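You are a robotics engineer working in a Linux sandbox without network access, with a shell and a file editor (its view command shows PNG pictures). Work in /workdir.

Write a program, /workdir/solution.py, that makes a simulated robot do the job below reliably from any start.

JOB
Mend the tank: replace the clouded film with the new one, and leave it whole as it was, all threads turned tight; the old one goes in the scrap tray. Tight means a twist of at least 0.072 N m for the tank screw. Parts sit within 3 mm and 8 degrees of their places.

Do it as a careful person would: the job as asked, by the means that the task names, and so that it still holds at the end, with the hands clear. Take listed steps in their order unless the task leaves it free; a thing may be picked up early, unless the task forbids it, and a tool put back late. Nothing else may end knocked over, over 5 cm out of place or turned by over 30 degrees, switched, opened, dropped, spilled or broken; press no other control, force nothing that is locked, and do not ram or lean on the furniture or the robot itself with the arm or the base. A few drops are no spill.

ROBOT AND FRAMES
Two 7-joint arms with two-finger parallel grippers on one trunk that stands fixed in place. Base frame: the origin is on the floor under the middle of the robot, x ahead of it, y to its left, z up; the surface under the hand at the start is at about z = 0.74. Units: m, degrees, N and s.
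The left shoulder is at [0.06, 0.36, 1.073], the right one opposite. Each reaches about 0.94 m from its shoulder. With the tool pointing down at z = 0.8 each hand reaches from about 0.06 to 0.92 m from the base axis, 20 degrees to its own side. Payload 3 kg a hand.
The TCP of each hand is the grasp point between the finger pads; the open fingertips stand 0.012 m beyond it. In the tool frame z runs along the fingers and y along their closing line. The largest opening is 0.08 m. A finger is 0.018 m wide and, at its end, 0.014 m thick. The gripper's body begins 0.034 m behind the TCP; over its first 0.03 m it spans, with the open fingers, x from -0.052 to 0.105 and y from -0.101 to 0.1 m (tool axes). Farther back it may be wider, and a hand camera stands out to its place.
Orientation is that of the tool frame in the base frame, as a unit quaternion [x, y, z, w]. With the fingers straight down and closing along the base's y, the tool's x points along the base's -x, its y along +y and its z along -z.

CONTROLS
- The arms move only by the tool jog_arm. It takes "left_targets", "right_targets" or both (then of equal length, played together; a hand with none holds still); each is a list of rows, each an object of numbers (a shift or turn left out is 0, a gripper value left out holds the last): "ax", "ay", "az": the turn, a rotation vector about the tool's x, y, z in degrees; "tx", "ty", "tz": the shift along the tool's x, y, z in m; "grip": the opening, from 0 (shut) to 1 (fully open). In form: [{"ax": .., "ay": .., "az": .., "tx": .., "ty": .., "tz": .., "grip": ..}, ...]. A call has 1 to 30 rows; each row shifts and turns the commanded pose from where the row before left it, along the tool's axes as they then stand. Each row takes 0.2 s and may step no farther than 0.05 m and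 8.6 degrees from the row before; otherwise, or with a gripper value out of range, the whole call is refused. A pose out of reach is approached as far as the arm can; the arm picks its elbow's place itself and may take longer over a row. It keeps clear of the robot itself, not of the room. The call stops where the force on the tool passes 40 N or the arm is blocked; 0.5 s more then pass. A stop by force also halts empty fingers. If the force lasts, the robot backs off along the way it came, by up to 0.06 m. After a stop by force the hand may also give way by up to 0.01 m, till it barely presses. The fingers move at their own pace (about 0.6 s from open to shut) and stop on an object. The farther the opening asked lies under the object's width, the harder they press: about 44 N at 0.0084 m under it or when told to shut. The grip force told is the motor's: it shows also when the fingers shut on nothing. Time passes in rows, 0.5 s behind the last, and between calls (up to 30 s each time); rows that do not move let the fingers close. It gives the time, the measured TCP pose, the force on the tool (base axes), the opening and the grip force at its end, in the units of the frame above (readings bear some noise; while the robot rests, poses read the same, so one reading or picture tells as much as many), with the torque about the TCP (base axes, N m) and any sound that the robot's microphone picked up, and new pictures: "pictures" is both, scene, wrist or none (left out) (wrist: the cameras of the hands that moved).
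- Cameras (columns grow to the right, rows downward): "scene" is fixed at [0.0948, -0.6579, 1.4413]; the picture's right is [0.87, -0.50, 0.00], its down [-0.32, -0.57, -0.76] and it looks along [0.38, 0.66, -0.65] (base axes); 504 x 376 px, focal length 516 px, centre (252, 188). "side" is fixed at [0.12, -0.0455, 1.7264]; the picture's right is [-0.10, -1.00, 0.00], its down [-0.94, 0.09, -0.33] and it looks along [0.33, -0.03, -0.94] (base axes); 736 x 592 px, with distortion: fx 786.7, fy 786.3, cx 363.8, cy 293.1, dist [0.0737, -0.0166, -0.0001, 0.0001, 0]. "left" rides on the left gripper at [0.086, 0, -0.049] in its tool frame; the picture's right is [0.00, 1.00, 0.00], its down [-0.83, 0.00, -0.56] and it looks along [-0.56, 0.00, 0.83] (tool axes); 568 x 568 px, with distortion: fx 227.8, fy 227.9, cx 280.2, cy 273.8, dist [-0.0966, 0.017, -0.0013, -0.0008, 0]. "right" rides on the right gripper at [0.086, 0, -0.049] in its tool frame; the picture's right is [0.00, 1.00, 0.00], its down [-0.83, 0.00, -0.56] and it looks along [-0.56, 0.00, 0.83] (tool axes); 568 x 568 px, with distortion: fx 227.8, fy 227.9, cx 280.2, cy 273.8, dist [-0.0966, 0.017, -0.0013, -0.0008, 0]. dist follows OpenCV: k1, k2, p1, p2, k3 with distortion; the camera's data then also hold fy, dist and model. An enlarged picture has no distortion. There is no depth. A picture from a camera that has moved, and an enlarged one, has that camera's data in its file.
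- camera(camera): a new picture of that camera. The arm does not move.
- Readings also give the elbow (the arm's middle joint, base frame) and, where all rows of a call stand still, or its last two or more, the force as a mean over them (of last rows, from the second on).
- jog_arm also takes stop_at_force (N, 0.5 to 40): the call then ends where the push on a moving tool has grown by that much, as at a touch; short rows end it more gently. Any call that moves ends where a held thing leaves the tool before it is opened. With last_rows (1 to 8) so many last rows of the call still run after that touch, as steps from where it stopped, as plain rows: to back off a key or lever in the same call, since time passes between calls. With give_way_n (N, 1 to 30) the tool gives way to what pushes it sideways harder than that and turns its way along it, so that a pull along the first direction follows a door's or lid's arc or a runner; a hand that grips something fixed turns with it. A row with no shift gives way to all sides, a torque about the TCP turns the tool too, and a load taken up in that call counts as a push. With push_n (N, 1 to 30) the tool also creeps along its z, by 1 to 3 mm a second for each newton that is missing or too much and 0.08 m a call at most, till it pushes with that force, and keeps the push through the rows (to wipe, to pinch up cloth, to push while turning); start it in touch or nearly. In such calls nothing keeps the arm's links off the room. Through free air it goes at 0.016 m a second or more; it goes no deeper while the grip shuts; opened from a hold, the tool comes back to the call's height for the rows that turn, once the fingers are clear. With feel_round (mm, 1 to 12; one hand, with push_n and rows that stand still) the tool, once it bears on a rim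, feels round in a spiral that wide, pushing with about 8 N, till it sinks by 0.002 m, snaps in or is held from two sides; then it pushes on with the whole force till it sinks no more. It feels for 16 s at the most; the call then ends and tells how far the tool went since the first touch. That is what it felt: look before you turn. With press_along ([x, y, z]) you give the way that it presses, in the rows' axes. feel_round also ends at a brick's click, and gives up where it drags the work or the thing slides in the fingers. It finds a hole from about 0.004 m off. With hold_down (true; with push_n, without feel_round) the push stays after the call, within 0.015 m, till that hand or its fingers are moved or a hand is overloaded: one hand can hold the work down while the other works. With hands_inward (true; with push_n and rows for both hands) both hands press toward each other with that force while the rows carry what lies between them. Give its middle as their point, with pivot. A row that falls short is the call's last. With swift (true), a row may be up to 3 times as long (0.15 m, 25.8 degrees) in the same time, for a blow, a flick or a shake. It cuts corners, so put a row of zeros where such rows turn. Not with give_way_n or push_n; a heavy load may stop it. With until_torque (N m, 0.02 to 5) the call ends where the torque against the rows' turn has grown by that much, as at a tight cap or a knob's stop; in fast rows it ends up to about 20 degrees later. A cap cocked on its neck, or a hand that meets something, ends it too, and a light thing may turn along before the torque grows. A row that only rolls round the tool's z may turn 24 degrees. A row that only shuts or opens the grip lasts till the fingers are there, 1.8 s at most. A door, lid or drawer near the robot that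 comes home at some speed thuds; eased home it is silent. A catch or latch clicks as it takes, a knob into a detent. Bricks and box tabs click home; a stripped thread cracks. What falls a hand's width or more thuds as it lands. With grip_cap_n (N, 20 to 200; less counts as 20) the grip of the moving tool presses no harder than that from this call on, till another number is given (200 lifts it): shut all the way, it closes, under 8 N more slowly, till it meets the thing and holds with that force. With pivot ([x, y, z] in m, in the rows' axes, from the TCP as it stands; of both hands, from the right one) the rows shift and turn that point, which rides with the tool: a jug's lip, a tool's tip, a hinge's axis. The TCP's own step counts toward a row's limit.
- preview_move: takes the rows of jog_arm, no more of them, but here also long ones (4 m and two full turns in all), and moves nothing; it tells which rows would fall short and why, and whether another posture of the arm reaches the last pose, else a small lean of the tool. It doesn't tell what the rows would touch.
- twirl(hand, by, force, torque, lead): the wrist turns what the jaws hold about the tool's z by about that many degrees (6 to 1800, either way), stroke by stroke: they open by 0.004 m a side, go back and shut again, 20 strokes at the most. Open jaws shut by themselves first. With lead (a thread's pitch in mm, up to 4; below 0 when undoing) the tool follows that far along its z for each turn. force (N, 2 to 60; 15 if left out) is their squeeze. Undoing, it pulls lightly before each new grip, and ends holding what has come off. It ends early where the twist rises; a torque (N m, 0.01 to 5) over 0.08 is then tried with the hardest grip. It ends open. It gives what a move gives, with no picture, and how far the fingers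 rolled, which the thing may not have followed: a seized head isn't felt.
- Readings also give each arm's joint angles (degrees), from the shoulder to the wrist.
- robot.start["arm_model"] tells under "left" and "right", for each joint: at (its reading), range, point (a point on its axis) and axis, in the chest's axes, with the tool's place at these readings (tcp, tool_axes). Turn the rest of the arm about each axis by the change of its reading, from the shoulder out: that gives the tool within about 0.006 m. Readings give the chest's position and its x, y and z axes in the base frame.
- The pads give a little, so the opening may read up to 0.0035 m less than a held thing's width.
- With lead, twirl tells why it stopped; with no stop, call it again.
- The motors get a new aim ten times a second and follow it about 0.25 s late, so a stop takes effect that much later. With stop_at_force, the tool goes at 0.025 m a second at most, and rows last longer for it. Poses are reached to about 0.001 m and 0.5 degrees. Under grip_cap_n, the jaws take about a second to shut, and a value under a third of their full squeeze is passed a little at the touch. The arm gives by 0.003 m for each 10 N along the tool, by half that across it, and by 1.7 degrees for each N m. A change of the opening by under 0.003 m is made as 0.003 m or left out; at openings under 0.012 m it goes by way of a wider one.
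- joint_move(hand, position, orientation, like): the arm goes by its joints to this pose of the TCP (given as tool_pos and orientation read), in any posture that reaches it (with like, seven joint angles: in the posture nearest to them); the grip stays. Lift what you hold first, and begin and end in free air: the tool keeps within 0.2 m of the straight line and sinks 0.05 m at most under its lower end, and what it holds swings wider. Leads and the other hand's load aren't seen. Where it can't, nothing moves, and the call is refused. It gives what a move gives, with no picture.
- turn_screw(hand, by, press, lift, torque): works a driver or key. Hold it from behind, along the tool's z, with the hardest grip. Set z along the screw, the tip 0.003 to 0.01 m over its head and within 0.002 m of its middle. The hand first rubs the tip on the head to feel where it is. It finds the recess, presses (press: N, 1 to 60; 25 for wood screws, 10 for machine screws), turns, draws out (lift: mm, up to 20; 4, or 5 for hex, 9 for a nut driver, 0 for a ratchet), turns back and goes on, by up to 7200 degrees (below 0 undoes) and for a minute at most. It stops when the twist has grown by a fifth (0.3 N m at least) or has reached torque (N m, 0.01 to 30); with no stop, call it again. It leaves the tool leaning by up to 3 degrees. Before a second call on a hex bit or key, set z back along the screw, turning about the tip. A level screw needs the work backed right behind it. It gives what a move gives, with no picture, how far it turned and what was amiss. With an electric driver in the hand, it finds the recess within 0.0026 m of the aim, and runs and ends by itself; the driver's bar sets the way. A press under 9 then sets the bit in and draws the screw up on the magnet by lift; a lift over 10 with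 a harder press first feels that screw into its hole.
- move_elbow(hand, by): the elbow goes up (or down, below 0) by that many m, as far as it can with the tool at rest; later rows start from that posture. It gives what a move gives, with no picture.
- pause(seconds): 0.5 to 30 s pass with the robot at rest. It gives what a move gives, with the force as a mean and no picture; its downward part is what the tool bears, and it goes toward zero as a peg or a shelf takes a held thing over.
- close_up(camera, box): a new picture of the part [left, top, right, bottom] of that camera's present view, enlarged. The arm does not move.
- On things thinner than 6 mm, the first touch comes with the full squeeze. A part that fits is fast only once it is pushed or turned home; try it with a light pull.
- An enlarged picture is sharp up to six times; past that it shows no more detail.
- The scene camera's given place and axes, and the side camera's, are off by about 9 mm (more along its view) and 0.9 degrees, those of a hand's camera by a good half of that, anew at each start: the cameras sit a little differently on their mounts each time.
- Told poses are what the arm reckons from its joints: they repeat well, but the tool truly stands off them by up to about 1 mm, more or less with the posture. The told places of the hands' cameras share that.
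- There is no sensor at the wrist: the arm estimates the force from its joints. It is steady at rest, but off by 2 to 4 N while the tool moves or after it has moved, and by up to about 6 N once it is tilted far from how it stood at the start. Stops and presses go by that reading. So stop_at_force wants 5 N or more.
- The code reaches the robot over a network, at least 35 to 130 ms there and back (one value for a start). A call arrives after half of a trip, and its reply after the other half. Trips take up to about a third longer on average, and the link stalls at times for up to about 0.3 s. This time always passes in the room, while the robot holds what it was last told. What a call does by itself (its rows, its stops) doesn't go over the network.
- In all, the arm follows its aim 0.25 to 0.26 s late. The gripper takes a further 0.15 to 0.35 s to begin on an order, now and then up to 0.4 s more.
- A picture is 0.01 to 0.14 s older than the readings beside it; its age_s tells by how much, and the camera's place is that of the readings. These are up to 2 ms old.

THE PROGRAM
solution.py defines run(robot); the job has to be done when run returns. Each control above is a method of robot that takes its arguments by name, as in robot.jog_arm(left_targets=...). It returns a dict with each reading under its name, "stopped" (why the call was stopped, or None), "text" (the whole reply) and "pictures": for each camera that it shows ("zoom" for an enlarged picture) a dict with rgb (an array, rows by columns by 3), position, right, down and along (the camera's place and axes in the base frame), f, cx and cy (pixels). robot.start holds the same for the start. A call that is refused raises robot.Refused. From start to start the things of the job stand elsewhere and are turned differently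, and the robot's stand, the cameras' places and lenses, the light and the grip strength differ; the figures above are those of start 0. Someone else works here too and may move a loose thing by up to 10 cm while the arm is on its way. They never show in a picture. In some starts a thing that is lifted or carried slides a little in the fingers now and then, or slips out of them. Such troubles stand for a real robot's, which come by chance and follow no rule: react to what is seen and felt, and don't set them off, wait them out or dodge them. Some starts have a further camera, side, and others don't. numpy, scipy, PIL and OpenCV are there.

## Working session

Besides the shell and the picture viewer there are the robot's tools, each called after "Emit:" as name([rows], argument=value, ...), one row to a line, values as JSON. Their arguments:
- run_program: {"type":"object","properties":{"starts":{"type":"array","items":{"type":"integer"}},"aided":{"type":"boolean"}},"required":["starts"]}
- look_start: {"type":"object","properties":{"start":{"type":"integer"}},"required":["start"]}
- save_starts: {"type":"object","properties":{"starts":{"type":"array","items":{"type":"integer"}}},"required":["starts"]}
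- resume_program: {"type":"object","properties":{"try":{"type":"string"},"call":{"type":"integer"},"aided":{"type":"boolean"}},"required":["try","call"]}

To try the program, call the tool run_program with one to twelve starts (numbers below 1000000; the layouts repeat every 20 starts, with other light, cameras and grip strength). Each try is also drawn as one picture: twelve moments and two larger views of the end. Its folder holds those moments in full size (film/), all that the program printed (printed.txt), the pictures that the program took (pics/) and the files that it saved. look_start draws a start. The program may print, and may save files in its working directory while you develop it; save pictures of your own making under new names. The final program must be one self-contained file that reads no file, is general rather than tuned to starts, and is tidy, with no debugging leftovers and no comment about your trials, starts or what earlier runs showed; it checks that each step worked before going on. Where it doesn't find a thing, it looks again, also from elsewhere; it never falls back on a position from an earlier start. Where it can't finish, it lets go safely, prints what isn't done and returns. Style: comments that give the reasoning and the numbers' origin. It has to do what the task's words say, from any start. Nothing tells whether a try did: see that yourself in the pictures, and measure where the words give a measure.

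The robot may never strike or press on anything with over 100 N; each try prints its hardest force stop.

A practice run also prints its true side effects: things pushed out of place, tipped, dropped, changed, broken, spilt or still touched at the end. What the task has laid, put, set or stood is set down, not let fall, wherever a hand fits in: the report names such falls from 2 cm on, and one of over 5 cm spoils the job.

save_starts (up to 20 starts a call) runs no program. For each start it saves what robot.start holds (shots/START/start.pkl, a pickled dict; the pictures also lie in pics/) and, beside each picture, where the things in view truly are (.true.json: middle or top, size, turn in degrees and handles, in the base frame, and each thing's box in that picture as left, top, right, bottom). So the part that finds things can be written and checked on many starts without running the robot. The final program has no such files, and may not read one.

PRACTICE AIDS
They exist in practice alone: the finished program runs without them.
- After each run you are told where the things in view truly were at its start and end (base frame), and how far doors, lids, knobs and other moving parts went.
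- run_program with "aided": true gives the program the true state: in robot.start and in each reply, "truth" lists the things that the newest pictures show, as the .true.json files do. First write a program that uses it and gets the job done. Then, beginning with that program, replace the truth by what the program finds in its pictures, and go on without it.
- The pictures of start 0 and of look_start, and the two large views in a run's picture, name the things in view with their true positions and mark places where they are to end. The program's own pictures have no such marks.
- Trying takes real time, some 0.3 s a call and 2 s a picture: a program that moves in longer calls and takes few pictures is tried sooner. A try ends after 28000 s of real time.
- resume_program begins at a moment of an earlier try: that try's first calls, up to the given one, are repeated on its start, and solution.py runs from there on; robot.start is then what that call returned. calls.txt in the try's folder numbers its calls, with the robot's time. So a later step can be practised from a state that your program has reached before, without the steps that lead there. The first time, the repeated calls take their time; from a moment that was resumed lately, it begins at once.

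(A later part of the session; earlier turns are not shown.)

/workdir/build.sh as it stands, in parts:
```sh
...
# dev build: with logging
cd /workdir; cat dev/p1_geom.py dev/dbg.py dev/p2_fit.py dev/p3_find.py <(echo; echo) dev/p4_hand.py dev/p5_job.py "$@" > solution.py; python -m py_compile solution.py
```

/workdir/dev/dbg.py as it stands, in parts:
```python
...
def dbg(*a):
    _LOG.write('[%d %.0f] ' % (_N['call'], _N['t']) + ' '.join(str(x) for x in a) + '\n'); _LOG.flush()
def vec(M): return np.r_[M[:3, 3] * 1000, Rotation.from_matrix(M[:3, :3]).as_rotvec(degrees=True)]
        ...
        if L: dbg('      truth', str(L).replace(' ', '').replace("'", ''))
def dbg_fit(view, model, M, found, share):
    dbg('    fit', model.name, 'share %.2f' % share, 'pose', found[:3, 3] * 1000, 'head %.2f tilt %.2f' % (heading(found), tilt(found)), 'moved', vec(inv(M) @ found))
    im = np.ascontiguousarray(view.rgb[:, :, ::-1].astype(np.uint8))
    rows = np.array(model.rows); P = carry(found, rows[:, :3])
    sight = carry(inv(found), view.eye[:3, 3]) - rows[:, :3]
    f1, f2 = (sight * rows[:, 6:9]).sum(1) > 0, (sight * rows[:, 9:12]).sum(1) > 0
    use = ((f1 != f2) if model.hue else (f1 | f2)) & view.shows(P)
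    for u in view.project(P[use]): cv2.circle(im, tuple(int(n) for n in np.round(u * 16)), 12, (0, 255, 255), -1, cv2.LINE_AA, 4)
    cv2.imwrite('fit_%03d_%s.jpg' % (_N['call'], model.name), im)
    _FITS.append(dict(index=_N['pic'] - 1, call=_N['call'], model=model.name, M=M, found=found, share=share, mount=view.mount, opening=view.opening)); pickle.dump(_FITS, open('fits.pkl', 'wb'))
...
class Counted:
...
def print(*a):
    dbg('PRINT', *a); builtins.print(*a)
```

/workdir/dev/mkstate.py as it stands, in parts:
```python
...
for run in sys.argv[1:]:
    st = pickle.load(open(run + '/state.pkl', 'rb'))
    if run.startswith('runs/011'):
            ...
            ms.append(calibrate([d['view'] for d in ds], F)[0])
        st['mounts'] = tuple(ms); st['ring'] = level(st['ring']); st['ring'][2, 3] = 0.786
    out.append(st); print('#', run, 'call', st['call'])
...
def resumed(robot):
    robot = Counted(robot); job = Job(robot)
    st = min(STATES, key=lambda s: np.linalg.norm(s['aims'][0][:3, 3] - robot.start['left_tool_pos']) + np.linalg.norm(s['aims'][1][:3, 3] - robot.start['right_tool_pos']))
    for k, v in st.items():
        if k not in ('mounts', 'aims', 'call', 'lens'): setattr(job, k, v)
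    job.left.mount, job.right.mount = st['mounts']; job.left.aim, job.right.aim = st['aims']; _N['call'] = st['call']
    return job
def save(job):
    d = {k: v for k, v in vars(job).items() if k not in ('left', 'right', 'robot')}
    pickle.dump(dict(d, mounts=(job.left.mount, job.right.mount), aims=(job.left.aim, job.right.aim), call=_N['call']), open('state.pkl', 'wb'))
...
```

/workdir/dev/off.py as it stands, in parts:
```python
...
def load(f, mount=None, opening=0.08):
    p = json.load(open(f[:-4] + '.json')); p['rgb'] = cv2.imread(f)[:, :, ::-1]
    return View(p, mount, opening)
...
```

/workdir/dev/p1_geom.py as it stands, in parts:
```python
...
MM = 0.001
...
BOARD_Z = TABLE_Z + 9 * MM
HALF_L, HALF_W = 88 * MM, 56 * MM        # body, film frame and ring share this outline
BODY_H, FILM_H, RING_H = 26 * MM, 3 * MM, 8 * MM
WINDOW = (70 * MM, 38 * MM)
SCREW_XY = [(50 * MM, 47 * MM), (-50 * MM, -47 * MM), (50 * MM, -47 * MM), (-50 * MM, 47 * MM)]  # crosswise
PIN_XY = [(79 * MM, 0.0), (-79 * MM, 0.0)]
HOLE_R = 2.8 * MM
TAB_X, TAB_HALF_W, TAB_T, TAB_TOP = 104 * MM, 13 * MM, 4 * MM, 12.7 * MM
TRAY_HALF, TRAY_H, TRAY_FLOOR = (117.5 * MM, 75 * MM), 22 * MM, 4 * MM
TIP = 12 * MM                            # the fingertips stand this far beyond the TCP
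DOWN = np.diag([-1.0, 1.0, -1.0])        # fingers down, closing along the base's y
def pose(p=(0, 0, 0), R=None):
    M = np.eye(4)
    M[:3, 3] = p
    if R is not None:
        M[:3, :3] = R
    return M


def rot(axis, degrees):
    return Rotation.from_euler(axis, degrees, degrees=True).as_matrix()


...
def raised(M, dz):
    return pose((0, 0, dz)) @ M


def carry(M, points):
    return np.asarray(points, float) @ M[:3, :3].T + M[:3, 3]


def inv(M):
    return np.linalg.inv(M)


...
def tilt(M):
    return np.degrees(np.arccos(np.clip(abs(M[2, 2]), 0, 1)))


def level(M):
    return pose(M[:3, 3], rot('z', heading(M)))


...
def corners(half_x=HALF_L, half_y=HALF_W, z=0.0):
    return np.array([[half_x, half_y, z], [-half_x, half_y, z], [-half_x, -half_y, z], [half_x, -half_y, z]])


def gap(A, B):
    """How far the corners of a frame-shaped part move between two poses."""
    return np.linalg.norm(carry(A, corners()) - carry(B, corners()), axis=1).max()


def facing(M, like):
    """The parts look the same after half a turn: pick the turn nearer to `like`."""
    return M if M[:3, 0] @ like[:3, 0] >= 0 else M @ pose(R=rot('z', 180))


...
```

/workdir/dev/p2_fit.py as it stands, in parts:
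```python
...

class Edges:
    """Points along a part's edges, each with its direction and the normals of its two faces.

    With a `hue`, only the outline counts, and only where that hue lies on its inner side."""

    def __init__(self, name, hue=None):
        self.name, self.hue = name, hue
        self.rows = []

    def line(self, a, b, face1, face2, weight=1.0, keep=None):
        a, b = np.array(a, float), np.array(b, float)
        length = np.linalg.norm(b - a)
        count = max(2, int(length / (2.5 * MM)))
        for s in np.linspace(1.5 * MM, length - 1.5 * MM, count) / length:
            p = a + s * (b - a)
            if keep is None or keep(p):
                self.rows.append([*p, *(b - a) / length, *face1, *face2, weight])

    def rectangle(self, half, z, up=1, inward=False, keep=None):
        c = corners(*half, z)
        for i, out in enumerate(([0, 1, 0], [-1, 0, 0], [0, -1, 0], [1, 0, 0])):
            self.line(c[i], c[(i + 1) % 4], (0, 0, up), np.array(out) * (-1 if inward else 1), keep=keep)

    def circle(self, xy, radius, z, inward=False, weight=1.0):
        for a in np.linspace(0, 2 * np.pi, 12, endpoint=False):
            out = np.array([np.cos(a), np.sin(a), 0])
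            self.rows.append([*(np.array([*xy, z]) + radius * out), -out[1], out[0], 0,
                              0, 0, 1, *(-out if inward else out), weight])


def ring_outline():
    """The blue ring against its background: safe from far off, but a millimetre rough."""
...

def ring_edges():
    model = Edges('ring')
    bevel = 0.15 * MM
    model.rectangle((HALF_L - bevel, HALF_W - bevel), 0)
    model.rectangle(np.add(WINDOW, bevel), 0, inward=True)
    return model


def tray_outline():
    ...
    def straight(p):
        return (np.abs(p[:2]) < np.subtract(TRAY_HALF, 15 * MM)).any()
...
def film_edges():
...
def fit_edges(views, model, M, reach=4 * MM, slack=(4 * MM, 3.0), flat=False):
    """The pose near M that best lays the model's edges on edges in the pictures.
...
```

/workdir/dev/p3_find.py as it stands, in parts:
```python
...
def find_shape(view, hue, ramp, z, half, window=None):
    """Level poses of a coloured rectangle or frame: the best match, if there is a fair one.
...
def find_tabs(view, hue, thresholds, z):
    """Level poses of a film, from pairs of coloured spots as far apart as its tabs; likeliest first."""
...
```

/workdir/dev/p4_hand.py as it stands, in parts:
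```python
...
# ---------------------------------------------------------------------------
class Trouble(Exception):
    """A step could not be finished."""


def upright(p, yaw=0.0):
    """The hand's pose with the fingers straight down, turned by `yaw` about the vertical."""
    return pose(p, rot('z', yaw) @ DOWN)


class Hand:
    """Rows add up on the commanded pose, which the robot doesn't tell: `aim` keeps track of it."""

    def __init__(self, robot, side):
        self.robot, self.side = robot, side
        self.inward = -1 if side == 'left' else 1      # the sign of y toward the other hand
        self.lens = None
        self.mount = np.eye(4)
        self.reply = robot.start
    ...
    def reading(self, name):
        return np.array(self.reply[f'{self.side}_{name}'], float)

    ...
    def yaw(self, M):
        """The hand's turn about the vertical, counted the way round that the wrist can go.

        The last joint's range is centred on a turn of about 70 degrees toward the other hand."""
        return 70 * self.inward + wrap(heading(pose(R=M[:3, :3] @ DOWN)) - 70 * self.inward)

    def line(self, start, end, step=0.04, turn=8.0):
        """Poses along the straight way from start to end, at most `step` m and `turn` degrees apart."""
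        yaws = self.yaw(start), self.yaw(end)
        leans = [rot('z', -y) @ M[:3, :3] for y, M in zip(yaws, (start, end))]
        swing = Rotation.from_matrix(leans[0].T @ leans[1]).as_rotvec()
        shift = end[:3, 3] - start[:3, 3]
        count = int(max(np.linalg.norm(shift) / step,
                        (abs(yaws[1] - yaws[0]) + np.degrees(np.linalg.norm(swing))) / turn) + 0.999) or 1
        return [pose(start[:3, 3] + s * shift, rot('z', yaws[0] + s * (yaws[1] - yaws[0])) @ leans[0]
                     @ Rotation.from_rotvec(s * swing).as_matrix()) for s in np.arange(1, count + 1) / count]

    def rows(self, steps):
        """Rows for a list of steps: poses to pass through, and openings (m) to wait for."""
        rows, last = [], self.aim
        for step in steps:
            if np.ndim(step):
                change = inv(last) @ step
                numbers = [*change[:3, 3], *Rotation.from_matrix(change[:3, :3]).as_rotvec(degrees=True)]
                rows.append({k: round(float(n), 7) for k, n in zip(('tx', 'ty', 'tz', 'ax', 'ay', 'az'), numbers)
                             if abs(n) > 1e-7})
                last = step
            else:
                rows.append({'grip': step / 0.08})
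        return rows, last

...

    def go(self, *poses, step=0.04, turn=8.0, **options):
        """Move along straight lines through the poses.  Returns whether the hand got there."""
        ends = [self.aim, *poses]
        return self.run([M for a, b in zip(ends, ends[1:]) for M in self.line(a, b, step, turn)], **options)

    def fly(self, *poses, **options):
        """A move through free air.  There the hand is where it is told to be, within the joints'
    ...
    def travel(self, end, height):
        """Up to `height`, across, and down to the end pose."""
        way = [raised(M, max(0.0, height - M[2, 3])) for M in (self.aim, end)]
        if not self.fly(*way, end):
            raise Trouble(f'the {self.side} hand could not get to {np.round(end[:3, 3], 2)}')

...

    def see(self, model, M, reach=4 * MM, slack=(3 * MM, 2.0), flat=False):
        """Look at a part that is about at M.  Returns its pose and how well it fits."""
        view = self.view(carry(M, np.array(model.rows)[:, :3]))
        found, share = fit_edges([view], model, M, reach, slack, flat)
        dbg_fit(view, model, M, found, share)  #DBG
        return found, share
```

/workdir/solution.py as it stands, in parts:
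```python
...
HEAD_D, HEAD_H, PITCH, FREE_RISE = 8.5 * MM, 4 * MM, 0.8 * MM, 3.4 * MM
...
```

```bash
cd /workdir; python - <<'E'
s=open('dev/p2_fit.py').read()
s=s.replace('''def ring_edges():
    model = Edges('ring')
''','''def frame_edges():
    """The top face of the ring or the body.  Its edges are crisp even in the hand's shadow."""
    model = Edges('frame')
''')
s=s.replace('''class Edges:''','''def darkness(rgb):
    return -np.log(rgb.max(-1) + 8)


class Edges:''')
open('dev/p2_fit.py','w').write(s)
s=open('dev/p3_find.py').read()
s+='''

class Part:
    """How to recognise a part, and how to hold it.

    `spot` gives rough poses from a picture; `grips` are poses of the hand in the part's
    frame, which close on `width` and come down with the fingers `gape` apart."""

    def __init__(self, name, spot, edges, outline=None, grips=(), width=0.0, gape=0.0):
        self.name, self.spot, self.edges, self.outline = name, spot, edges, outline
        self.grips, self.width, self.gape = grips, width, gape
        self.points = np.array(edges.rows)[:, :3]

    def fit(self, view, M, off):
        """The part's pose and the share of its edges found, if M is at most `off` (m) wrong."""
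        slack = (0.6 * off, 0.4 * off / MM)                # a turn that moves its ends about as much
        if self.outline and off > 5 * MM:
            M, _ = fit_edges([view], self.outline, M, off, slack)
            off, slack = 3 * MM, (2 * MM, 1.2)
        return fit_edges([view], self.edges, M, off, slack)


# The colour limits lie between the parts' hues and those of the wood and the cloth around them.
BODY = Part('tank body', lambda view: find_shape(view, darkness, (-4.8, -4.3), BODY_TOP, (HALF_L, HALF_W), WINDOW),
            frame_edges())
TRAY = Part('scrap tray', lambda view: find_shape(view, redness, (0.25, 0.45), BOARD_Z + TRAY_H, TRAY_HALF),
            tray_outline())
# The ring is held across the middle of a long side, the fingertips 2.5 mm over its foot.
RING = Part('clamp ring', lambda view: find_shape(view, blueness, (-0.15, 0.25), BODY_TOP, (HALF_L, HALF_W), WINDOW),
            frame_edges(), ring_outline(), [upright((0, 47 * MM, TIP - 5.5 * MM), 180)], 18 * MM, 30 * MM)
# The tray is only 14 mm longer than a film, so the old one is held by the sides of a tab.
OLD_FILM = Part('clouded film', lambda view: find_tabs(view, orangeness, (0.3, 0.37, 0.44, 0.51), BODY_TOP - 10 * MM),
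                film_edges(), None, [upright((-100 * MM, 0, TIP + 3.5 * MM), 180)], 2 * TAB_HALF_W, 40 * MM)
# The new one is held by a tab's faces, which sets it square to the hand.  With a gape
# of 12 mm, the inner finger stays 2.5 mm clear of the pin.
NEW_FILM = Part('new film', lambda view: find_tabs(view, greenness, (0.03, 0.1, 0.2), BODY_TOP - 15 * MM),
                film_edges(), None, [upright((TAB_X, 0, TIP + 3 * MM), yaw) for yaw in (-90, 90)], TAB_T, 12 * MM)


'''
open('dev/p3_find.py','w').write(s)
s=open('dev/p1_geom.py').read()
s=s.replace("WINDOW = (70","BODY_TOP = BOARD_Z + BODY_H\nWINDOW = (70")
s=s.replace('''def carry(M, points):''','''def upright(p, yaw=0.0):
    """The hand's pose with the fingers straight down, turned by `yaw` about the vertical."""
    return pose(p, rot('z', yaw) @ DOWN)


def carry(M, points):''')
s=s.replace('''def facing(M, like):
    """The parts look the same after half a turn: pick the turn nearer to `like`."""
    return M if M[:3, 0] @ like[:3, 0] >= 0 else M @ pose(R=rot('z', 180))
''','''HALF_TURN = pose(R=rot('z', 180))        # every part looks and fits the same after it


def facing(M, like):
    """M or M after half a turn, whichever is nearer to `like`."""
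    return M if M[:3, 0] @ like[:3, 0] >= 0 else M @ HALF_TURN
''')
s=s.replace("HOLE_R = 2.8 * MM\n","HOLE_R, PIN_H = 2.8 * MM, 14 * MM\nHEAD_D, HEAD_H, PITCH = 8.5 * MM, 4 * MM, 0.8 * MM\nTHREAD = 3.4 * MM                        # a screw rises this far before it comes free\n")
open('dev/p1_geom.py','w').write(s)

s=open('dev/p4_hand.py').read()
a=s.index("def upright"); b=s.index("class Hand")
s=s[:a]+s[b:]
s=s.replace('''    def line(self, start, end, step=0.04, turn=8.0):
        """Poses along the straight way from start to end, at most `step` m and `turn` degrees apart."""''','''    def line(self, start, end, step=0.04, turn=8.0, pivot=(0, 0, 0)):
        """Poses from start to end, at most `step` m and `turn` degrees apart.

        The point `pivot` of the tool frame goes straight."""''')
a=s.index("        shift = end[:3, 3] - start[:3, 3]"); b=s.index("    def rows(")
s=s[:a]+'''        origin, shift = carry(start, pivot), carry(end, pivot) - carry(start, pivot)
        degrees = abs(yaws[1] - yaws[0]) + np.degrees(np.linalg.norm(swing))
        length = np.linalg.norm(shift) + np.radians(degrees) * np.linalg.norm(pivot)
        count = int(max(length / step, degrees / turn) + 0.999) or 1
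        turns = [rot('z', yaws[0] + s * (yaws[1] - yaws[0])) @ leans[0] @ Rotation.from_rotvec(s * swing).as_matrix()
                 for s in np.arange(1, count + 1) / count]
        return [pose(origin + (i + 1) / count * shift - R @ pivot, R) for i, R in enumerate(turns)]

'''+s[b:]
s=s.replace("def go(self, *poses, step=0.04, turn=8.0, **options):","def go(self, *poses, step=0.04, pivot=(0, 0, 0), **options):").replace("self.line(a, b, step, turn)], **options)","self.line(a, b, step, pivot=pivot)],\n                        **options)")
a=s.index("    def see(")
s=s[:a]+'''    def see(self, part, M, off=5 * MM):
        """The pose of a part that should be within `off` of M, or None if it isn't seen there."""
        view = self.view(carry(M, part.points))
        found, share = part.fit(view, M, off)
        dbg_fit(view, part, M, found, share)  #DBG
        return found if share > GOOD_FIT else None


'''
s=s.replace("class Trouble(","GOOD_FIT = 0.65                          # true fits find 0.75 to 1 of the edges, false ones under 0.55\n\n\nclass Trouble(")
open('dev/p4_hand.py','w').write(s)
s=open('dev/dbg.py').read()
s=s.replace("def dbg_fit(view, model, M, found, share):\n","def dbg_fit(view, part, M, found, share):\n    model = part.edges; model.name = part.name.replace(' ', '_')\n")
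open('dev/dbg.py','w').write(s)
E
cat > dev/p5_job.py <<'E'
# ---------------------------------------------------------------------------
# The job
# ---------------------------------------------------------------------------
STROKE = (-180, 20)                      # the left hand's roll at the two ends of a stroke on a screw
CLEAR_Z = BODY_TOP + PIN_H + 4 * MM      # a part carried with its foot this high clears all on the board
ATTEMPTS = 5


class Job:
    def __init__(self, robot):
        self.left, self.right = Hand(robot, 'left'), Hand(robot, 'right')
        self.tank = None                 # the body's top face
        self.ring = None
        self.head_z = {}                 # the TCP's height when it touches each screw's head, screwed home

    def rest(self, hand):
        hand.travel(upright((0.38, self.tank[1, 3] - 0.4 * hand.inward, 1.05)), 0.95)

    # -- finding -------------------------------------------------------------
    def find_tank(self):
        hand = self.left
        self.right.travel(upright((0.38, -0.42, 1.05)), 1.05)
        for x, y in ((0.42, 0.3), (0.42, 0.12), (0.55, 0.3)):
            hand.travel(upright((x, y, 1.06)), 1.06)
            for M in RING.spot(hand.view()):
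                self.tank = facing(M, pose(R=rot('z', 90)))
                return
        raise Trouble('no tank in sight')

    def calibrate(self, hand):
        s = hand.inward
        ring = raised(self.tank, FILM_H + RING_H)
        views, poses = [], []
        for R in (rot('z', -20 * s), rot('z', 60 * s), rot('z', 130 * s), rot('z', 90 * s) @ rot('y', 18),
                  rot('x', 20 * s), rot('y', -15)):
            hand.fly(pose(ring[:3, 3] - R @ DOWN @ (0, 0, 0.14), R @ DOWN))
            view = hand.view(carry(ring, corners(HALF_L + 0.01, HALF_W + 0.01)))
            M, share = RING.fit(view, ring, 20 * MM)
            dbg_fit(view, RING, ring, M, share)  #DBG
            if share > GOOD_FIT:
                views.append(view)
                poses.append(M)
        if len(views) < 4:
            raise Trouble(f'the {hand.side} camera does not show the clamp ring clearly')
        hand.mount, ring, spread = calibrate(views, poses)
        self.tank = raised(level(ring), -FILM_H - RING_H)
        dbg('CAL', hand.side, len(views), 'mount', vec(hand.mount), 'ring', vec(ring), 'spread %.2f' % (spread * 1000))  #DBG

    def search(self, hand, part, near):
        """Look for a part from several places around the point `near`."""
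        for shift in ((0, 0, 0), (-0.08, -0.08 * hand.inward, 0.06), (-0.08, 0.08 * hand.inward, 0.06)):
            hand.travel(upright(np.array([*near[:2], 0.97]) + shift), 0.95)
            view = hand.view()
            for rough in part.spot(view):
                view = hand.view(carry(rough, corners(0.125, 0.085)))
                for lean in ((0, 0), (12, 0), (-12, 0), (0, 8), (0, -8)):
                    M, share = part.fit(view, rough @ pose(R=rot('xy', lean)), 14 * MM)
                    dbg_fit(view, part, rough, M, share)  #DBG
                    if share > GOOD_FIT + 0.1:
                        return M
        raise Trouble(f'the {part.name} is nowhere in sight')

    def locate(self, hand, part, M):
        """The pose of a part that should be at M: as seen from here, or else after a search."""
        found = hand.see(part, M)
        return facing(self.search(hand, part, M[:3, 3]), M) if found is None else found

    # -- moving parts --------------------------------------------------------
    def awkwardness(self, hand, M, grip):
        """0 for a grip that is easy on the wrist and keeps the hand from the leaflet behind the tank."""
        G = M @ grip
        body = carry(G, [(0.105, 0, -0.05), (0, 0.1, -0.05), (0, -0.1, -0.05)])
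        behind = body[:, 0].max() - self.tank[0, 3] - 0.1
        roll = abs(hand.yaw(G) - 70 * hand.inward) - 110
        beside = (np.abs(carry(inv(self.tank), G[:3, 3])[:2]) - (HALF_L, HALF_W)).max()
        squeezed = 0.04 - beside if M[2, 3] < self.tank[2, 3] else 0
        return max(behind, 0) / 0.02 + max(roll, 0) / 30 + max(squeezed, 0) / 0.005 + beside * 0 + abs(roll + 110) / 200

    def choose_grip(self, hand, part, M, rank):
        """The part's pose (of its two) and the grip: the easiest, or the next ones after it."""
        choices = [(P, grip) for P in (M, M @ HALF_TURN) for grip in part.grips]
        if part is RING:
            return min(choices, key=lambda c: abs(hand.yaw(c[0] @ c[1]) + 90))
        if part is OLD_FILM:
            return min(choices, key=lambda c: (c[0] @ c[1])[1, 3] - 3 * (c[0] @ c[1])[0, 3])
        choices.sort(key=lambda c: self.awkwardness(hand, *c))
        return choices[rank % 2]

    def pick_up(self, hand, part, M, grip):
        """Take a part that lies at M, and lift it clear.  Returns its pose in the hand."""
        hand.grip(part.gape)
        hand.travel(raised(M @ grip, 25 * MM), CLEAR_Z + 50 * MM)
        M = hand.see(part, M)
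        if M is None:
            raise Trouble(f'the {part.name} is no longer where it was')
        G = (level(M) if tilt(M) < 1 else M) @ grip
        hand.fly(G @ pose((0, 0, -14 * MM)))
        if not hand.go(G, step=4 * MM, stop_at_force=8):
            raise Trouble(f'the fingers met something on their way to the {part.name}')
        if abs(hand.grip(0) - part.width + 0.7 * MM) > 2 * MM:
            raise Trouble(f'the fingers missed the {part.name}')
        foot = carry(M, corners(z=-self.thickness(part)))[:, 2].min()
        self.hold_on(hand, part, hand.go(raised(G, max(CLEAR_Z - foot, 5 * MM)), step=4 * MM))
        return self.in_hand(hand, part, inv(grip))

    @staticmethod
    def thickness(part):
        return RING_H if part is RING else FILM_H

    @staticmethod
    def hold_on(hand, part, moved):
        if not moved or hand.opening < part.width - 2.7 * MM:
            raise Trouble(f'the {part.name} slipped or was held back')

    @staticmethod
    def in_hand(hand, part, held):
        M = hand.see(part, hand.pose @ held)
        if M is None:
            M = hand.see(part, hand.pose @ held, 15 * MM)
        if M is None:
            raise Trouble(f'the {part.name} is not seen in the hand')
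        dbg('HELD', part.name, vec(inv(held) @ inv(hand.pose) @ M))  #DBG
        return inv(hand.pose) @ M

    def put_down(self, hand, part, held, goal):
        """Carry the part over the goal, see how it sits in the fingers now, and lower it."""
        over = raised(goal, CLEAR_Z + self.thickness(part) - goal[2, 3])
        self.hold_on(hand, part, hand.fly(over @ inv(held), step=0.025, pivot=held[:3, 3]))
        held = self.in_hand(hand, part, held)
        near = raised(goal, min(over[2, 3] - goal[2, 3], 20 * MM))
        self.hold_on(hand, part, hand.fly(near @ inv(held), step=0.015))
        dbg('AIM', part.name, vec(inv(near) @ hand.pose @ held))  #DBG
        landed = hand.go(raised(goal, -0.5 * MM) @ inv(held), step=2 * MM, stop_at_force=8)
        M = hand.see(part, hand.pose @ held)
        dbg('LANDED', part.name, landed, None if M is None else vec(inv(goal) @ M))  #DBG
        hand.grip(part.gape)
        hand.fly(raised(hand.aim, 25 * MM))

    def move(self, hand, part, M, find_goal, is_home):
        """Move a part that lies at M.  `find_goal` gives its goal for the chosen grip."""
        for attempt in range(ATTEMPTS):
            try:
                M, grip = self.choose_grip(hand, part, M, attempt // 2)
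                goal = find_goal(grip)
                held = self.pick_up(hand, part, M, grip)
                self.put_down(hand, part, held, goal)
                M = goal
            except Trouble as trouble:
                print(f'{trouble}; trying again')
                self.let_go(hand, part.gape)
            M = self.locate(hand, part, M)
            if is_home(M):
                return M
        raise Trouble(f'the {part.name} did not get to its place')

    def let_go(self, hand, gape):
        """Lower what the fingers may still hold until it rests, open them and rise."""
        if hand.reading('grasp_force') > 10 and hand.opening > 2 * MM:
            hand.go(raised(hand.aim, BOARD_Z + TIP - hand.aim[2, 3]), step=3 * MM, stop_at_force=7)
        hand.grip(gape)
        hand.fly(raised(hand.aim, 40 * MM))

    # -- screws --------------------------------------------------------------
    def over_screw(self, i):
        """Bring the left hand over a screw.  Returns the point of the ring's top face under its head."""
        hand = self.left
        ring = raised(self.tank, FILM_H + RING_H)
        for _ in range(3):
            spot = carry(ring, (*SCREW_XY[i], 0))
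            hand.travel(upright(spot + (0, 0, TIP + 25 * MM), np.mean(STROKE)), spot[2] + TIP + 25 * MM)
            found = hand.see(RING, ring)
            if found is not None:
                self.tank = raised(level(found), -FILM_H - RING_H)
                return carry(found, (*SCREW_XY[i], 0))
            ring = facing(self.search(hand, RING, ring[:3, 3]), ring)
        raise Trouble('the clamp ring is not seen from close by')

    def touch_head(self, spot, rise):
        """The TCP's height with the shut fingers on a screw's head, which stands about `rise` proud."""
        hand = self.left
        top = upright(spot + (0, 0, TIP + HEAD_H + rise), np.mean(STROKE))
        above = raised(top, 6 * MM)
        # Aiming 2.5 mm too low makes the arm give way with about 8 N.
        hand.run(hand.line(hand.aim, above) + [0.0] + hand.line(above, raised(top, -2.5 * MM), step=2 * MM))
        z = hand.pose[2, 3]
        hand.run(hand.line(hand.aim, above) + [15 * MM])
        return z

    def strokes(self, spot, z, degrees):
        """Turn a screw by its head with the TCP at height z; above 0 drives it in."""
        hand = self.left
        start, end = STROKE if degrees < 0 else STROKE[::-1]
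        count = int(abs(degrees) / abs(end - start) + 0.99)
        end = start - degrees / count
        for _ in range(count):
            low = upright((*spot[:2], z), start)
            steps = self.regrip(low) + hand.line(low, upright(low[:3, 3], end), turn=20)
            if not hand.run(steps) or abs(hand.opening - HEAD_D + 0.7 * MM) > 2 * MM:
                raise Trouble('the fingers lost the screw')

    def regrip(self, low):
        """Steps that let go of a head, roll back clear of the ring, and take the head again at `low`."""
        hand = self.left
        high = raised(low, 6 * MM)
        here = upright(high[:3, 3], hand.yaw(hand.aim))
        return ([15 * MM] + hand.line(hand.aim, here) + hand.line(here, high, turn=24)
                + hand.line(high, low, step=3 * MM) + [0.0])

    def leave_screw(self):
        hand = self.left
        here = upright(hand.aim[:3, 3] + (0, 0, 14 * MM), hand.yaw(hand.aim))
        hand.run([15 * MM] + hand.line(hand.aim, here)
                 + hand.line(here, upright(here[:3, 3], np.mean(STROKE)), turn=24))

    def turn_screw(self, i, spot, turns):
        self.strokes(spot, self.head_z[i] - HEAD_H + 1.2 * MM, 360 * turns)
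        self.leave_screw()

    def rise(self, i, spot, expected):
        rise = self.touch_head(spot, expected) - self.head_z[i]
        dbg('RISE', i, '%.2f (expected %.2f)' % (rise * 1000, expected * 1000))  #DBG
        return rise

    def undo_screw(self, i):
        spot = self.over_screw(i)
        if i not in self.head_z:
            self.head_z[i] = self.touch_head(spot, 0)
            dbg('HEAD', i, 'z', self.head_z[i], 'vs vision %.2f' % ((self.head_z[i] - spot[2] - TIP - HEAD_H) * 1000))  #DBG
            rise = 0
        else:
            rise = self.rise(i, spot, THREAD / 2)
        if rise < 2.5 * MM:
            self.turn_screw(i, spot, -(3.1 * MM - rise) / PITCH)
            rise = self.rise(i, spot, 3.1 * MM)
        if rise < 2.5 * MM:
            raise Trouble('a screw does not come loose')
        self.turn_screw(i, spot, -max(THREAD - rise, 0) / PITCH - 0.7)

    def start_screw(self, i):
        spot = self.over_screw(i)
        rise = self.rise(i, spot, THREAD)
        if rise < -1.5 * MM:
            raise Trouble('a screw is missing')
        if rise > 1.5 * MM:
            self.turn_screw(i, spot, min(rise - 0.5 * MM, 2.65 * MM) / PITCH)
            if self.rise(i, spot, 1 * MM) > 1.5 * MM:
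                raise Trouble('a screw does not take its thread')

    def tighten_screw(self, i):
        hand = self.left
        spot = self.over_screw(i)
        z = self.head_z[i] - HEAD_H + 1.2 * MM
        self.strokes(spot, z, 360 * (max(self.rise(i, spot, 0.5 * MM), 0) / PITCH + 0.5))
        low = upright((*spot[:2], z), np.mean(STROKE) + 20)
        for limit in (0.1, 0.13, 0.16, 0.2, 0.25):  #DBG
            hand.run(self.regrip(low))
            ran = hand.run(hand.line(low, upright(low[:3, 3], np.mean(STROKE) - 20), turn=4), until_torque=limit)
            dbg('TORQUE', i, limit, 'reached' if not ran else 'no', 'after %.1f' % (hand.yaw(low) - hand.yaw(hand.pose)))  #DBG
        self.leave_screw()
        if abs(self.rise(i, spot, 0)) > 0.5 * MM:
            raise Trouble('a screw is not home')

    def each_screw(self, step):
        for i in range(len(SCREW_XY)):
            for attempt in range(ATTEMPTS):
                try:
                    step(i)
                    break
                except Trouble as trouble:
                    self.leave_screw()
                    if attempt == ATTEMPTS - 1:
                        raise
                    print(f'{trouble}; trying again')

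    # -- the steps -----------------------------------------------------------
    def get_ready(self):
        self.find_tank()
        self.rest(self.left)
        self.right.view()
        self.calibrate(self.right)
        self.rest(self.right)
        self.calibrate(self.left)

    def undo_screws(self):
        self.each_screw(self.undo_screw)

    def park_ring(self):
        spot = self.tank @ pose((-0.02, 0.145, 0))
        spot[2, 3] = BOARD_Z + RING_H
        self.ring = self.move(self.left, RING, raised(self.tank, FILM_H + RING_H), lambda grip: spot,
                              lambda M: gap(facing(M, spot), spot) < 15 * MM)

    def scrap_old_film(self):
        hand = self.right
        self.rest(self.left)
        tray = [self.tank @ pose((-0.2, 0.03, 0))]

        def find_goal(grip):
            tray[0] = level(facing(self.search(hand, TRAY, tray[0][:3, 3]), HALF_TURN))
            return tray[0] @ pose((3 * MM, 0, TRAY_FLOOR + FILM_H - TRAY_H))

        def is_home(M):
            inside = carry(inv(tray[0]) @ M, corners(TAB_X, HALF_W))
            return (np.abs(inside[:, :2]) < TRAY_HALF).all() and inside[:, 2].max() < -8 * MM
        self.move(hand, OLD_FILM, raised(self.tank, FILM_H), find_goal, is_home)
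        self.rest(hand)

    def measure_tank(self, part, height, hand_pose):
        """See the tank from where the hand will hold the next part, so that the arm's errors cancel."""
        hand = self.left
        M = raised(self.tank, height)
        for _ in range(3):
            hand.travel(raised(M @ hand_pose, 25 * MM), CLEAR_Z + 50 * MM)
            found = hand.see(part, M)
            if found is not None:
                self.tank = raised(level(found), -height)
                return
            M = level(facing(self.search(hand, part, M[:3, 3]), M))
        raise Trouble(f'the {part.name} is not seen from close by')

    def sits(self, M, height):
        seat = raised(self.tank, height)
        dbg('SITS', vec(inv(seat) @ facing(M, seat)))  #DBG
        return gap(facing(M, seat), seat) < 3 * MM

    def fit_new_film(self):
        hand = self.left

        def find_goal(grip):
            hand.grip(NEW_FILM.gape)
            self.measure_tank(BODY, 0, raised(grip, FILM_H))
            return raised(self.tank, FILM_H)
        film = self.search(hand, NEW_FILM, self.tank[:3, 3] + (-0.05, 0.22, 0))
        self.move(hand, NEW_FILM, film, find_goal, lambda M: self.sits(M, FILM_H))

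    def refit_ring(self):
        def find_goal(grip):
            self.measure_tank(NEW_FILM, FILM_H, raised(grip, RING_H))
            return raised(self.tank, FILM_H + RING_H)
        self.move(self.left, RING, self.ring, find_goal, lambda M: self.sits(M, FILM_H + RING_H))

    def start_screws(self):
        self.each_screw(self.start_screw)

    def tighten_screws(self):
        self.each_screw(self.tighten_screw)


def run(robot):
    robot = Counted(robot)  #DBG
    job = Job(robot)
    steps = [(job.get_ready, 'find the tank'), (job.undo_screws, 'undo the screws'),
             (job.park_ring, 'take the clamp ring off'), (job.scrap_old_film, 'put the clouded film in the tray'),
             (job.fit_new_film, 'fit the new film'), (job.refit_ring, 'put the clamp ring back'),
             (job.start_screws, 'drive the screws in'), (job.tighten_screws, 'tighten the screws')]
    for i, (step, _) in enumerate(steps):
        dbg('STEP', _); save(job, step.__name__)  #DBG
        try:
            step()
        except Trouble as trouble:
            print(f'Stopped: {trouble}. Not done: {", ".join(name for _, name in steps[i:])}.')
            break
    job.rest(job.left)
E
cat >> dev/dbg.py <<'E'
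def save(job, tag='state'):
    d = {k: v for k, v in vars(job).items() if k not in ('left', 'right', 'robot')}
    pickle.dump(dict(d, mounts=(job.left.mount, job.right.mount), aims=(job.left.aim, job.right.aim), call=_N['call']), open(tag + '.pkl', 'wb'))


E
python - <<'E'
s=open('/workdir/dev/mkstate.py').read()
s=s.replace("st = pickle.load(open(run + '/state.pkl', 'rb'))","st = pickle.load(open(run if run.endswith('.pkl') else run + '/state.pkl', 'rb'))").replace("ring_edges()","frame_edges()").replace("st['ring'][2, 3] = 0.786","st['ring'][2, 3] = 0.786; st['tank'] = raised(st['ring'], -0.011)")
a=s.index("def save(job)"); s=s[:a]+"''')\n"
open('/workdir/dev/mkstate.py','w').write(s)
E
python dev/mkstate.py runs/011_start{0,9,4,7} > dev/state.py
cat > dev/x3.py <<'E'
def run(robot):
    job = resumed(robot)
    try:
        job.left.view(); job.right.view()
        for step in (job.park_ring, job.scrap_old_film, job.fit_new_film, job.refit_ring, job.start_screws, job.tighten_screws):
            dbg('STEP', step.__name__); save(job, step.__name__); step()
    except Trouble as t:
        print('Not done:', t)
E
./build.sh dev/state.py dev/x3.py
```

```text
(no output)
```

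Emit:
resume_program(try="runs/011_start0", call=126, aided=true)

```text
start 0: the program ran to its end; ended at 965 s after 252 calls; force stops 0; side effects: none; picture: runs/014_start0/film.png
truly, at the start (base frame, m): film middle [0.438, 0.14, 0.765], turned 82.0 degrees; blue clamp ring middle [0.53, -0.075, 0.782], turned -90.0 degrees; tank screw middle [0.483, -0.025, 0.78], turned -90.0 degrees; tank screw middle [0.483, -0.125, 0.78], turned -90.0 degrees; tank screw middle [0.577, -0.025, 0.78], turned -90.0 degrees; tank screw middle [0.577, -0.125, 0.78], turned -90.0 degrees; clouded film middle [0.53, -0.075, 0.783], turned -90.0 degrees; scrap tray top [0.5, -0.305, 0.753], turned 90.0 degrees; scrap tray middle [0.5, -0.305, 0.76], turned -90.0 degrees; stubby screwdriver middle [0.335, -0.242, 0.797], turned 95.0 degrees; teal work t-shirt middle [0.799, 0.315, 0.781], its own corners (two of the hem, then the upper outer ends) [[0.843, 0.451, 0.742], [0.817, 0.315, 0.741], [0.722, 0.401, 0.743], [0.878, 0.385, 0.741]], the middle of its top edge [0.79, 0.176, 0.749], 13% lying open; resin tank body middle [0.53, -0.075, 0.769], turned -90.0 degrees; resin tank leaflet middle [0.747, -0.097, 0.873], turned -92.0 degrees; resin tank parts board middle [0.46, -0.075, 0.759], turned -90.0 degrees; folded teal t-shirt middle [0.477, 0.441, 0.769], turned -89.0 degrees; folded teal t-shirt middle [0.494, 0.446, 0.749], turned -91.0 degrees
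truly, at the end (base frame, m): film middle [0.528, -0.077, 0.783], turned -90.0 degrees; blue clamp ring middle [0.528, -0.077, 0.782], turned -90.0 degrees; tank screw middle [0.481, -0.027, 0.78], turned 103.0 degrees; tank screw middle [0.481, -0.127, 0.78], turned 94.0 degrees; tank screw middle [0.575, -0.027, 0.78], turned -150.0 degrees; tank screw middle [0.575, -0.127, 0.78], turned 32.0 degrees; clouded film middle [0.496, -0.308, 0.761], turned 0.0 degrees; scrap tray top [0.499, -0.307, 0.753], turned 90.0 degrees; resin tank body middle [0.528, -0.077, 0.769], turned -90.0 degrees; resin tank parts board middle [0.459, -0.077, 0.759], turned -90.0 degrees; scrap tray middle [0.499, -0.307, 0.76], turned -90.0 degrees; stubby screwdriver middle [0.333, -0.243, 0.797], turned 95.0 degrees; resin tank leaflet middle [0.747, -0.097, 0.873], turned -92.0 degrees
```

```bash
cd /workdir; grep -vE "^\[[0-9 ]+\]    [lr] " runs/014_start0/log.txt | cut -c1-250
```

```text
[128 388]       truth [(film,[0.439,0.139,0.765],82.0,7),(bluecl,[0.531,-0.076,0.782],-90.0,0),(tanksc,[0.484,-0.026,0.784],118.0,0),(tanksc,[0.484,-0.126,0.784],113.0,0),(tanksc,[0.578,-0.026,0.784],111.0,0),(tanksc,[0.578,-0.126,0.784],109.0,0),(cl
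[130 389] STEP park_ring
[134 393]     fit clamp_ring share 0.96 pose [530.82 -76.68 786.05] head 90.03 tilt 0.05 moved [-1.03  0.18  0.05 -0.02  0.04 -0.67]
[140 400]       truth [(bluecl,[0.53,-0.076,0.797],-90.0,0),(tanksc,[0.484,-0.026,0.795],118.0,0),(tanksc,[0.484,-0.126,0.795],113.0,0),(tanksc,[0.578,-0.026,0.795],111.0,0),(tanksc,[0.578,-0.126,0.795],109.0,0)]
[140 400]     fit clamp_ring share 0.95 pose [530.54 -76.33 800.95] head 90.07 tilt 0.35 moved [-0.1   0.14 -0.12  0.18  0.08 -0.26]
[140 400] HELD clamp ring [ 0.13  0.04  0.28  0.18  0.08 -0.09]
[143 403]       truth [(bluecl,[0.387,-0.098,0.797],-89.0,0),(tanksc,[0.339,-0.048,0.795],119.0,0),(tanksc,[0.341,-0.148,0.795],113.0,0),(tanksc,[0.433,-0.047,0.795],111.0,0),(tanksc,[0.435,-0.147,0.795],109.0,0)]
[143 403]     fit clamp_ring share 0.96 pose [386.77 -98.   801.03] head 90.61 tilt 0.37 moved [-0.79 -0.12 -0.19  0.08 -0.01 -0.1 ]
[143 403] HELD clamp ring [-0.79 -0.12 -0.09  0.08 -0.01 -0.1 ]
[144 405] AIM clamp ring [-0.26  0.21 -0.87 -0.15 -0.01 -0.09]
[147 409]       truth [(bluecl,[0.386,-0.097,0.753],-89.0,0),(tanksc,[0.339,-0.047,0.758],119.0,0),(tanksc,[0.34,-0.147,0.758],113.0,0),(tanksc,[0.433,-0.046,0.758],111.0,0),(tanksc,[0.434,-0.146,0.758],109.0,0)]
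[147 409]     fit clamp_ring share 0.91 pose [385.77 -97.12 757.61] head 90.62 tilt 0.08 moved [ 0.36  0.05 -0.12  0.1   0.07  0.01]
[147 409] LANDED clamp ring True [ 0.31  0.46  0.61 -0.05  0.06 -0.07]
[151 413]       truth [(bluecl,[0.387,-0.097,0.753],-89.0,0)]
[151 413]     fit clamp_ring share 0.98 pose [386.46 -97.77 757.07] head 90.66 tilt 0.07 moved [-0.35 -0.22  0.07 -0.04 -0.05 -0.04]
[151 413] STEP scrap_old_film
[158 425]     fit scrap_tray share 1.00 pose [ 501.15 -306.62  770.95] head 0.06 tilt 0.08 moved [-0.85 -1.62 -0.05  0.02 -0.08  0.06]
[162 431]     fit clouded_film share 0.99 pose [531.75 -76.73 778.96] head 90.22 tilt 0.27 moved [-1.09 -0.76  0.96  0.22  0.15 -0.48]
[168 438]       truth [(clouded,[0.531,-0.076,0.801],-89.0,0)]
[168 438]     fit clouded_film share 0.92 pose [532.32 -76.14 796.7 ] head 90.67 tilt 0.21 moved [-0.04 -0.4   0.5  -0.2  -0.06  0.51]
[168 438] HELD clouded film [-0.04 -0.4   0.6  -0.2  -0.06  0.51]
[171 443]       truth [(clouded,[0.499,-0.308,0.798],0.0,0)]
[171 443]     fit clouded_film share 0.83 pose [ 499.38 -307.66  795.04] head 179.79 tilt 0.87 moved [-0.21  2.03 -0.05  0.96 -0.06  0.19]
[171 443] HELD clouded film [-0.28  1.24  0.45  0.96 -0.17 -0.26]
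[172 445] AIM clouded film [-0.41  0.96 -0.52  0.19 -0.11  0.3 ]
[175 449]       truth [(clouded,[0.498,-0.307,0.762],0.0,1)]
[175 449]     fit clouded_film share 0.95 pose [ 498.46 -307.13  757.8 ] head -179.70 tilt 0.51 moved [ 0.4   0.53  0.05 -1.13 -0.01  0.05]
[175 449] LANDED clouded film False [-0.31  0.51  1.85 -0.49 -0.13  0.24]
[179 453]       truth [(clouded,[0.498,-0.307,0.761],0.0,0)]
[179 453]     fit clouded_film share 0.92 pose [ 498.37 -307.58  756.88] head -179.60 tilt 0.09 moved [-0.21  0.96  0.93 -0.03  0.09  0.34]
[181 458] STEP fit_new_film
[186 462]     fit new_film share 0.97 pose [438.93 138.97 759.71] head -97.72 tilt 6.83 moved [-0.52  0.67 -0.29 -6.79 -0.69 -0.2 ]
[191 472]     fit tank_body share 0.99 pose [530.72 -75.91 775.24] head 90.00 tilt 0.16 moved [-0.25  0.26  0.24  0.14  0.07 -0.7 ]
[195 480]     fit new_film share 0.96 pose [439.44 138.92 759.88] head -97.79 tilt 6.88 moved [-0.01  0.49  0.23 -0.03 -0.16 -0.09]
[201 489]       truth [(film,[0.439,0.138,0.808],82.0,7)]
[201 489]     fit new_film share 0.92 pose [439.53 138.03 802.42] head -97.84 tilt 6.89 moved [ 0.27 -0.53 -0.58 -0.19 -0.05 -0.11]
[201 489] HELD new film [ 0.4  -0.43 -0.48 -0.18 -0.16 -0.12]
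[205 496]       truth [(film,[0.53,-0.076,0.8],-91.0,1)]
[205 496]     fit new_film share 0.92 pose [529.89 -76.56 794.91] head 89.37 tilt 0.61 moved [-0.95 -0.58 -0.41  0.3  -0.24 -0.05]
[205 496] HELD new film [-1.05 -0.11 -0.51  0.18 -0.24 -0.16]
[206 498] AIM new film [-0.17  0.87 -0.46  0.34  0.05 -0.17]
[209 502]       truth [(film,[0.531,-0.075,0.783],-90.0,0)]
[209 502]     fit new_film share 0.94 pose [530.06 -75.31 777.95] head 89.88 tilt 0.32 moved [ 0.19  0.09 -0.   -0.03 -0.09  0.16]
[209 502] LANDED new film True [ 0.59  0.66 -0.29  0.31  0.08 -0.12]
[213 506]     fit new_film share 0.96 pose [530.44 -75.27 778.26] head 89.89 tilt 0.24 moved [ 0.63  0.29  0.02  0.2   0.13 -0.11]
[213 506] SITS [ 0.63  0.29  0.02  0.2   0.13 -0.11]
[213 506] STEP refit_ring
[216 511]     fit new_film share 0.97 pose [530.41 -75.61 777.75] head 89.83 tilt 0.14 moved [ 0.3   0.32 -0.49 -0.12  0.06 -0.17]
[220 516]     fit clamp_ring share 0.97 pose [386.51 -97.95 757.03] head 90.65 tilt 0.04 moved [-0.18 -0.05 -0.04  0.03  0.01 -0.01]
[226 524]       truth [(bluecl,[0.386,-0.097,0.797],-89.0,0),(tanksc,[0.339,-0.047,0.796],119.0,0),(tanksc,[0.341,-0.147,0.796],113.0,0),(tanksc,[0.433,-0.046,0.795],111.0,0),(tanksc,[0.435,-0.146,0.795],109.0,0)]
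[226 524]     fit clamp_ring share 0.97 pose [386.41 -97.72 801.44] head 90.60 tilt 0.41 moved [-0.36  0.08  0.    0.3   0.21 -0.29]
[226 524] HELD clamp ring [-0.16  0.07  0.    0.3   0.21 -0.29]
[229 528]       truth [(bluecl,[0.53,-0.075,0.797],-90.0,0),(tanksc,[0.484,-0.024,0.795],118.0,0),(tanksc,[0.484,-0.124,0.795],113.0,0),(tanksc,[0.578,-0.024,0.796],111.0,0),(tanksc,[0.578,-0.124,0.796],109.0,0)]
[229 528]     fit clamp_ring share 0.98 pose [530.34 -75.21 801.05] head 89.98 tilt 0.31 moved [ 0.2   0.01  0.45 -0.34 -0.27  0.1 ]
[229 528] HELD clamp ring [ 0.1   0.11 -0.15 -0.34 -0.27  0.1 ]
[230 529] AIM clamp ring [ 0.69 -0.1   0.08  0.05  0.18  0.31]
[233 532]       truth [(film,[0.53,-0.076,0.783],-90.0,0),(bluecl,[0.531,-0.075,0.782],-90.0,0),(tanksc,[0.483,-0.026,0.784],119.0,0),(tanksc,[0.484,-0.126,0.784],113.0,0),(tanksc,[0.577,-0.025,0.784],-131.0,0),(tanksc,[0.578,-0.125,0.784],46.0,0)]
[233 532]     fit clamp_ring share 0.98 pose [530.6  -75.47 786.  ] head 90.07 tilt 0.10 moved [-0.07  0.23 -0.42  0.02 -0.07  0.18]
[233 532] LANDED clamp ring True [ 0.14 -0.19  0.25 -0.09 -0.05  0.25]
[237 536]     fit clamp_ring share 0.97 pose [530.51 -75.4  786.25] head 90.05 tilt 0.03 moved [ 0.21 -0.1   0.5   0.03 -0.01  0.22]
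[237 536] SITS [ 0.21 -0.1   0.5   0.03 -0.01  0.22]
[237 536] STEP start_screws
[240 539]     fit clamp_ring share 0.95 pose [530.53 -75.11 786.43] head 90.05 tilt 0.10 moved [ 0.51 -0.12  0.69  0.1  -0.    0.22]
[242 544] RISE 0 3.20 (expected 3.40)
[251 588] RISE 0 0.50 (expected 1.00)
[255 592]       truth [(bluecl,[0.53,-0.075,0.782],-90.0,0),(tanksc,[0.483,-0.025,0.781],6.0,0),(tanksc,[0.483,-0.125,0.784],113.0,0),(tanksc,[0.577,-0.125,0.784],46.0,0),(resint,[0.53,-0.075,0.769],-90.0,0)]
[255 592]     fit clamp_ring share 0.99 pose [530.34 -75.25 786.29] head 90.02 tilt 0.24 moved [-0.15  0.19 -0.15 -0.24  0.03 -0.03]
[257 597] RISE 1 3.30 (expected 3.40)
[266 642] RISE 1 0.70 (expected 1.00)
[270 646]       truth [(film,[0.53,-0.075,0.783],-90.0,0),(tanksc,[0.484,-0.025,0.781],6.0,0),(tanksc,[0.578,-0.026,0.784],-131.0,0),(tanksc,[0.577,-0.126,0.781],-66.0,0)]
[270 646]     fit clamp_ring share 0.97 pose [530.07 -75.28 786.02] head 89.92 tilt 0.02 moved [-0.03  0.27 -0.27  0.02  0.01 -0.1 ]
[272 651] RISE 2 3.20 (expected 3.40)
[281 698] RISE 2 0.60 (expected 1.00)
[284 701]       truth [(film,[0.53,-0.076,0.783],-90.0,0),(bluecl,[0.53,-0.076,0.782],-90.0,0),(tanksc,[0.483,-0.026,0.781],6.0,0),(tanksc,[0.483,-0.126,0.784],113.0,0),(tanksc,[0.577,-0.026,0.781],117.0,0),(resint,[0.53,-0.076,0.769],-90.0,0)]
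[284 701]     fit clamp_ring share 0.97 pose [530.02 -76.4  786.  ] head 89.89 tilt 0.18 moved [-1.12  0.05 -0.02 -0.02 -0.18 -0.03]
[286 705] RISE 3 3.20 (expected 3.40)
[295 750] RISE 3 0.50 (expected 1.00)
[295 750] STEP tighten_screws
[298 752]       truth [(film,[0.529,-0.077,0.783],-90.0,0),(bluecl,[0.529,-0.076,0.782],-90.0,0),(tanksc,[0.483,-0.126,0.781],-2.0,0),(tanksc,[0.577,-0.026,0.781],116.0,0)]
[298 752]     fit clamp_ring share 0.95 pose [529.36 -76.58 785.88] head 89.71 tilt 0.09 moved [-0.19  0.66 -0.12 -0.05  0.08 -0.19]
[300 757] RISE 0 0.50 (expected 0.50)
[305 778] TORQUE 0 0.1 reached after 28.4
[307 784] TORQUE 0 0.13 no after 40.0
[309 788] TORQUE 0 0.16 reached after 2.9
[311 794] TORQUE 0 0.2 no after 39.9
[313 800] TORQUE 0 0.25 no after 39.8
[316 805] RISE 0 0.00 (expected 0.00)
[319 808]       truth [(tanksc,[0.482,-0.026,0.78],103.0,0),(tanksc,[0.482,-0.126,0.781],-2.0,0),(tanksc,[0.576,-0.026,0.781],116.0,0),(tanksc,[0.576,-0.126,0.781],-66.0,0),(resint,[0.529,-0.076,0.769],-90.0,0)]
[319 808]     fit clamp_ring share 0.98 pose [529.21 -76.03 786.02] head 89.70 tilt 0.21 moved [ 0.55  0.15  0.14 -0.2   0.06 -0.01]
[321 812] RISE 1 0.60 (expected 0.50)
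[326 833] TORQUE 1 0.1 reached after 0.9
[328 838] TORQUE 1 0.13 reached after 23.1
[330 845] TORQUE 1 0.16 reached after 25.5
[332 851] TORQUE 1 0.2 no after 39.8
[334 858] TORQUE 1 0.25 reached after 28.4
[337 863] RISE 1 0.20 (expected 0.00)
[340 866]       truth [(tanksc,[0.576,-0.126,0.78],32.0,0),(clouded,[0.497,-0.307,0.761],0.0,0)]
[340 866]     fit clamp_ring share 0.99 pose [528.82 -76.82 786.19] head 89.62 tilt 0.03 moved [-0.79  0.38  0.17 -0.01  0.03 -0.08]
[342 870] RISE 2 0.50 (expected 0.50)
[347 890] TORQUE 2 0.1 reached after 0.8
[349 895] TORQUE 2 0.13 reached after 15.9
[351 899] TORQUE 2 0.16 reached after 2.9
[353 904] TORQUE 2 0.2 reached after 33.0
[355 911] TORQUE 2 0.25 reached after 35.6
[358 917] RISE 2 -0.10 (expected 0.00)
[361 920]       truth [(film,[0.528,-0.077,0.783],-90.0,0),(bluecl,[0.528,-0.077,0.782],-90.0,0),(tanksc,[0.482,-0.027,0.78],103.0,0),(tanksc,[0.482,-0.127,0.781],-2.0,0),(tanksc,[0.576,-0.027,0.78],-150.0,0),(tanksc,[0.576,-0.127,0.78],32.0,0),(clou
[361 920]     fit clamp_ring share 0.98 pose [528.59 -77.54 785.84] head 89.73 tilt 0.21 moved [-0.72  0.23 -0.35 -0.08 -0.19  0.11]
[363 925] RISE 3 0.30 (expected 0.50)
[367 941] TORQUE 3 0.1 reached after 4.3
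[369 944] TORQUE 3 0.13 reached after 1.4
[371 949] TORQUE 3 0.16 reached after 8.9
[373 953] TORQUE 3 0.2 reached after 11.0
[375 960] TORQUE 3 0.25 no after 39.9
[378 965] RISE 3 0.00 (expected 0.00)
```

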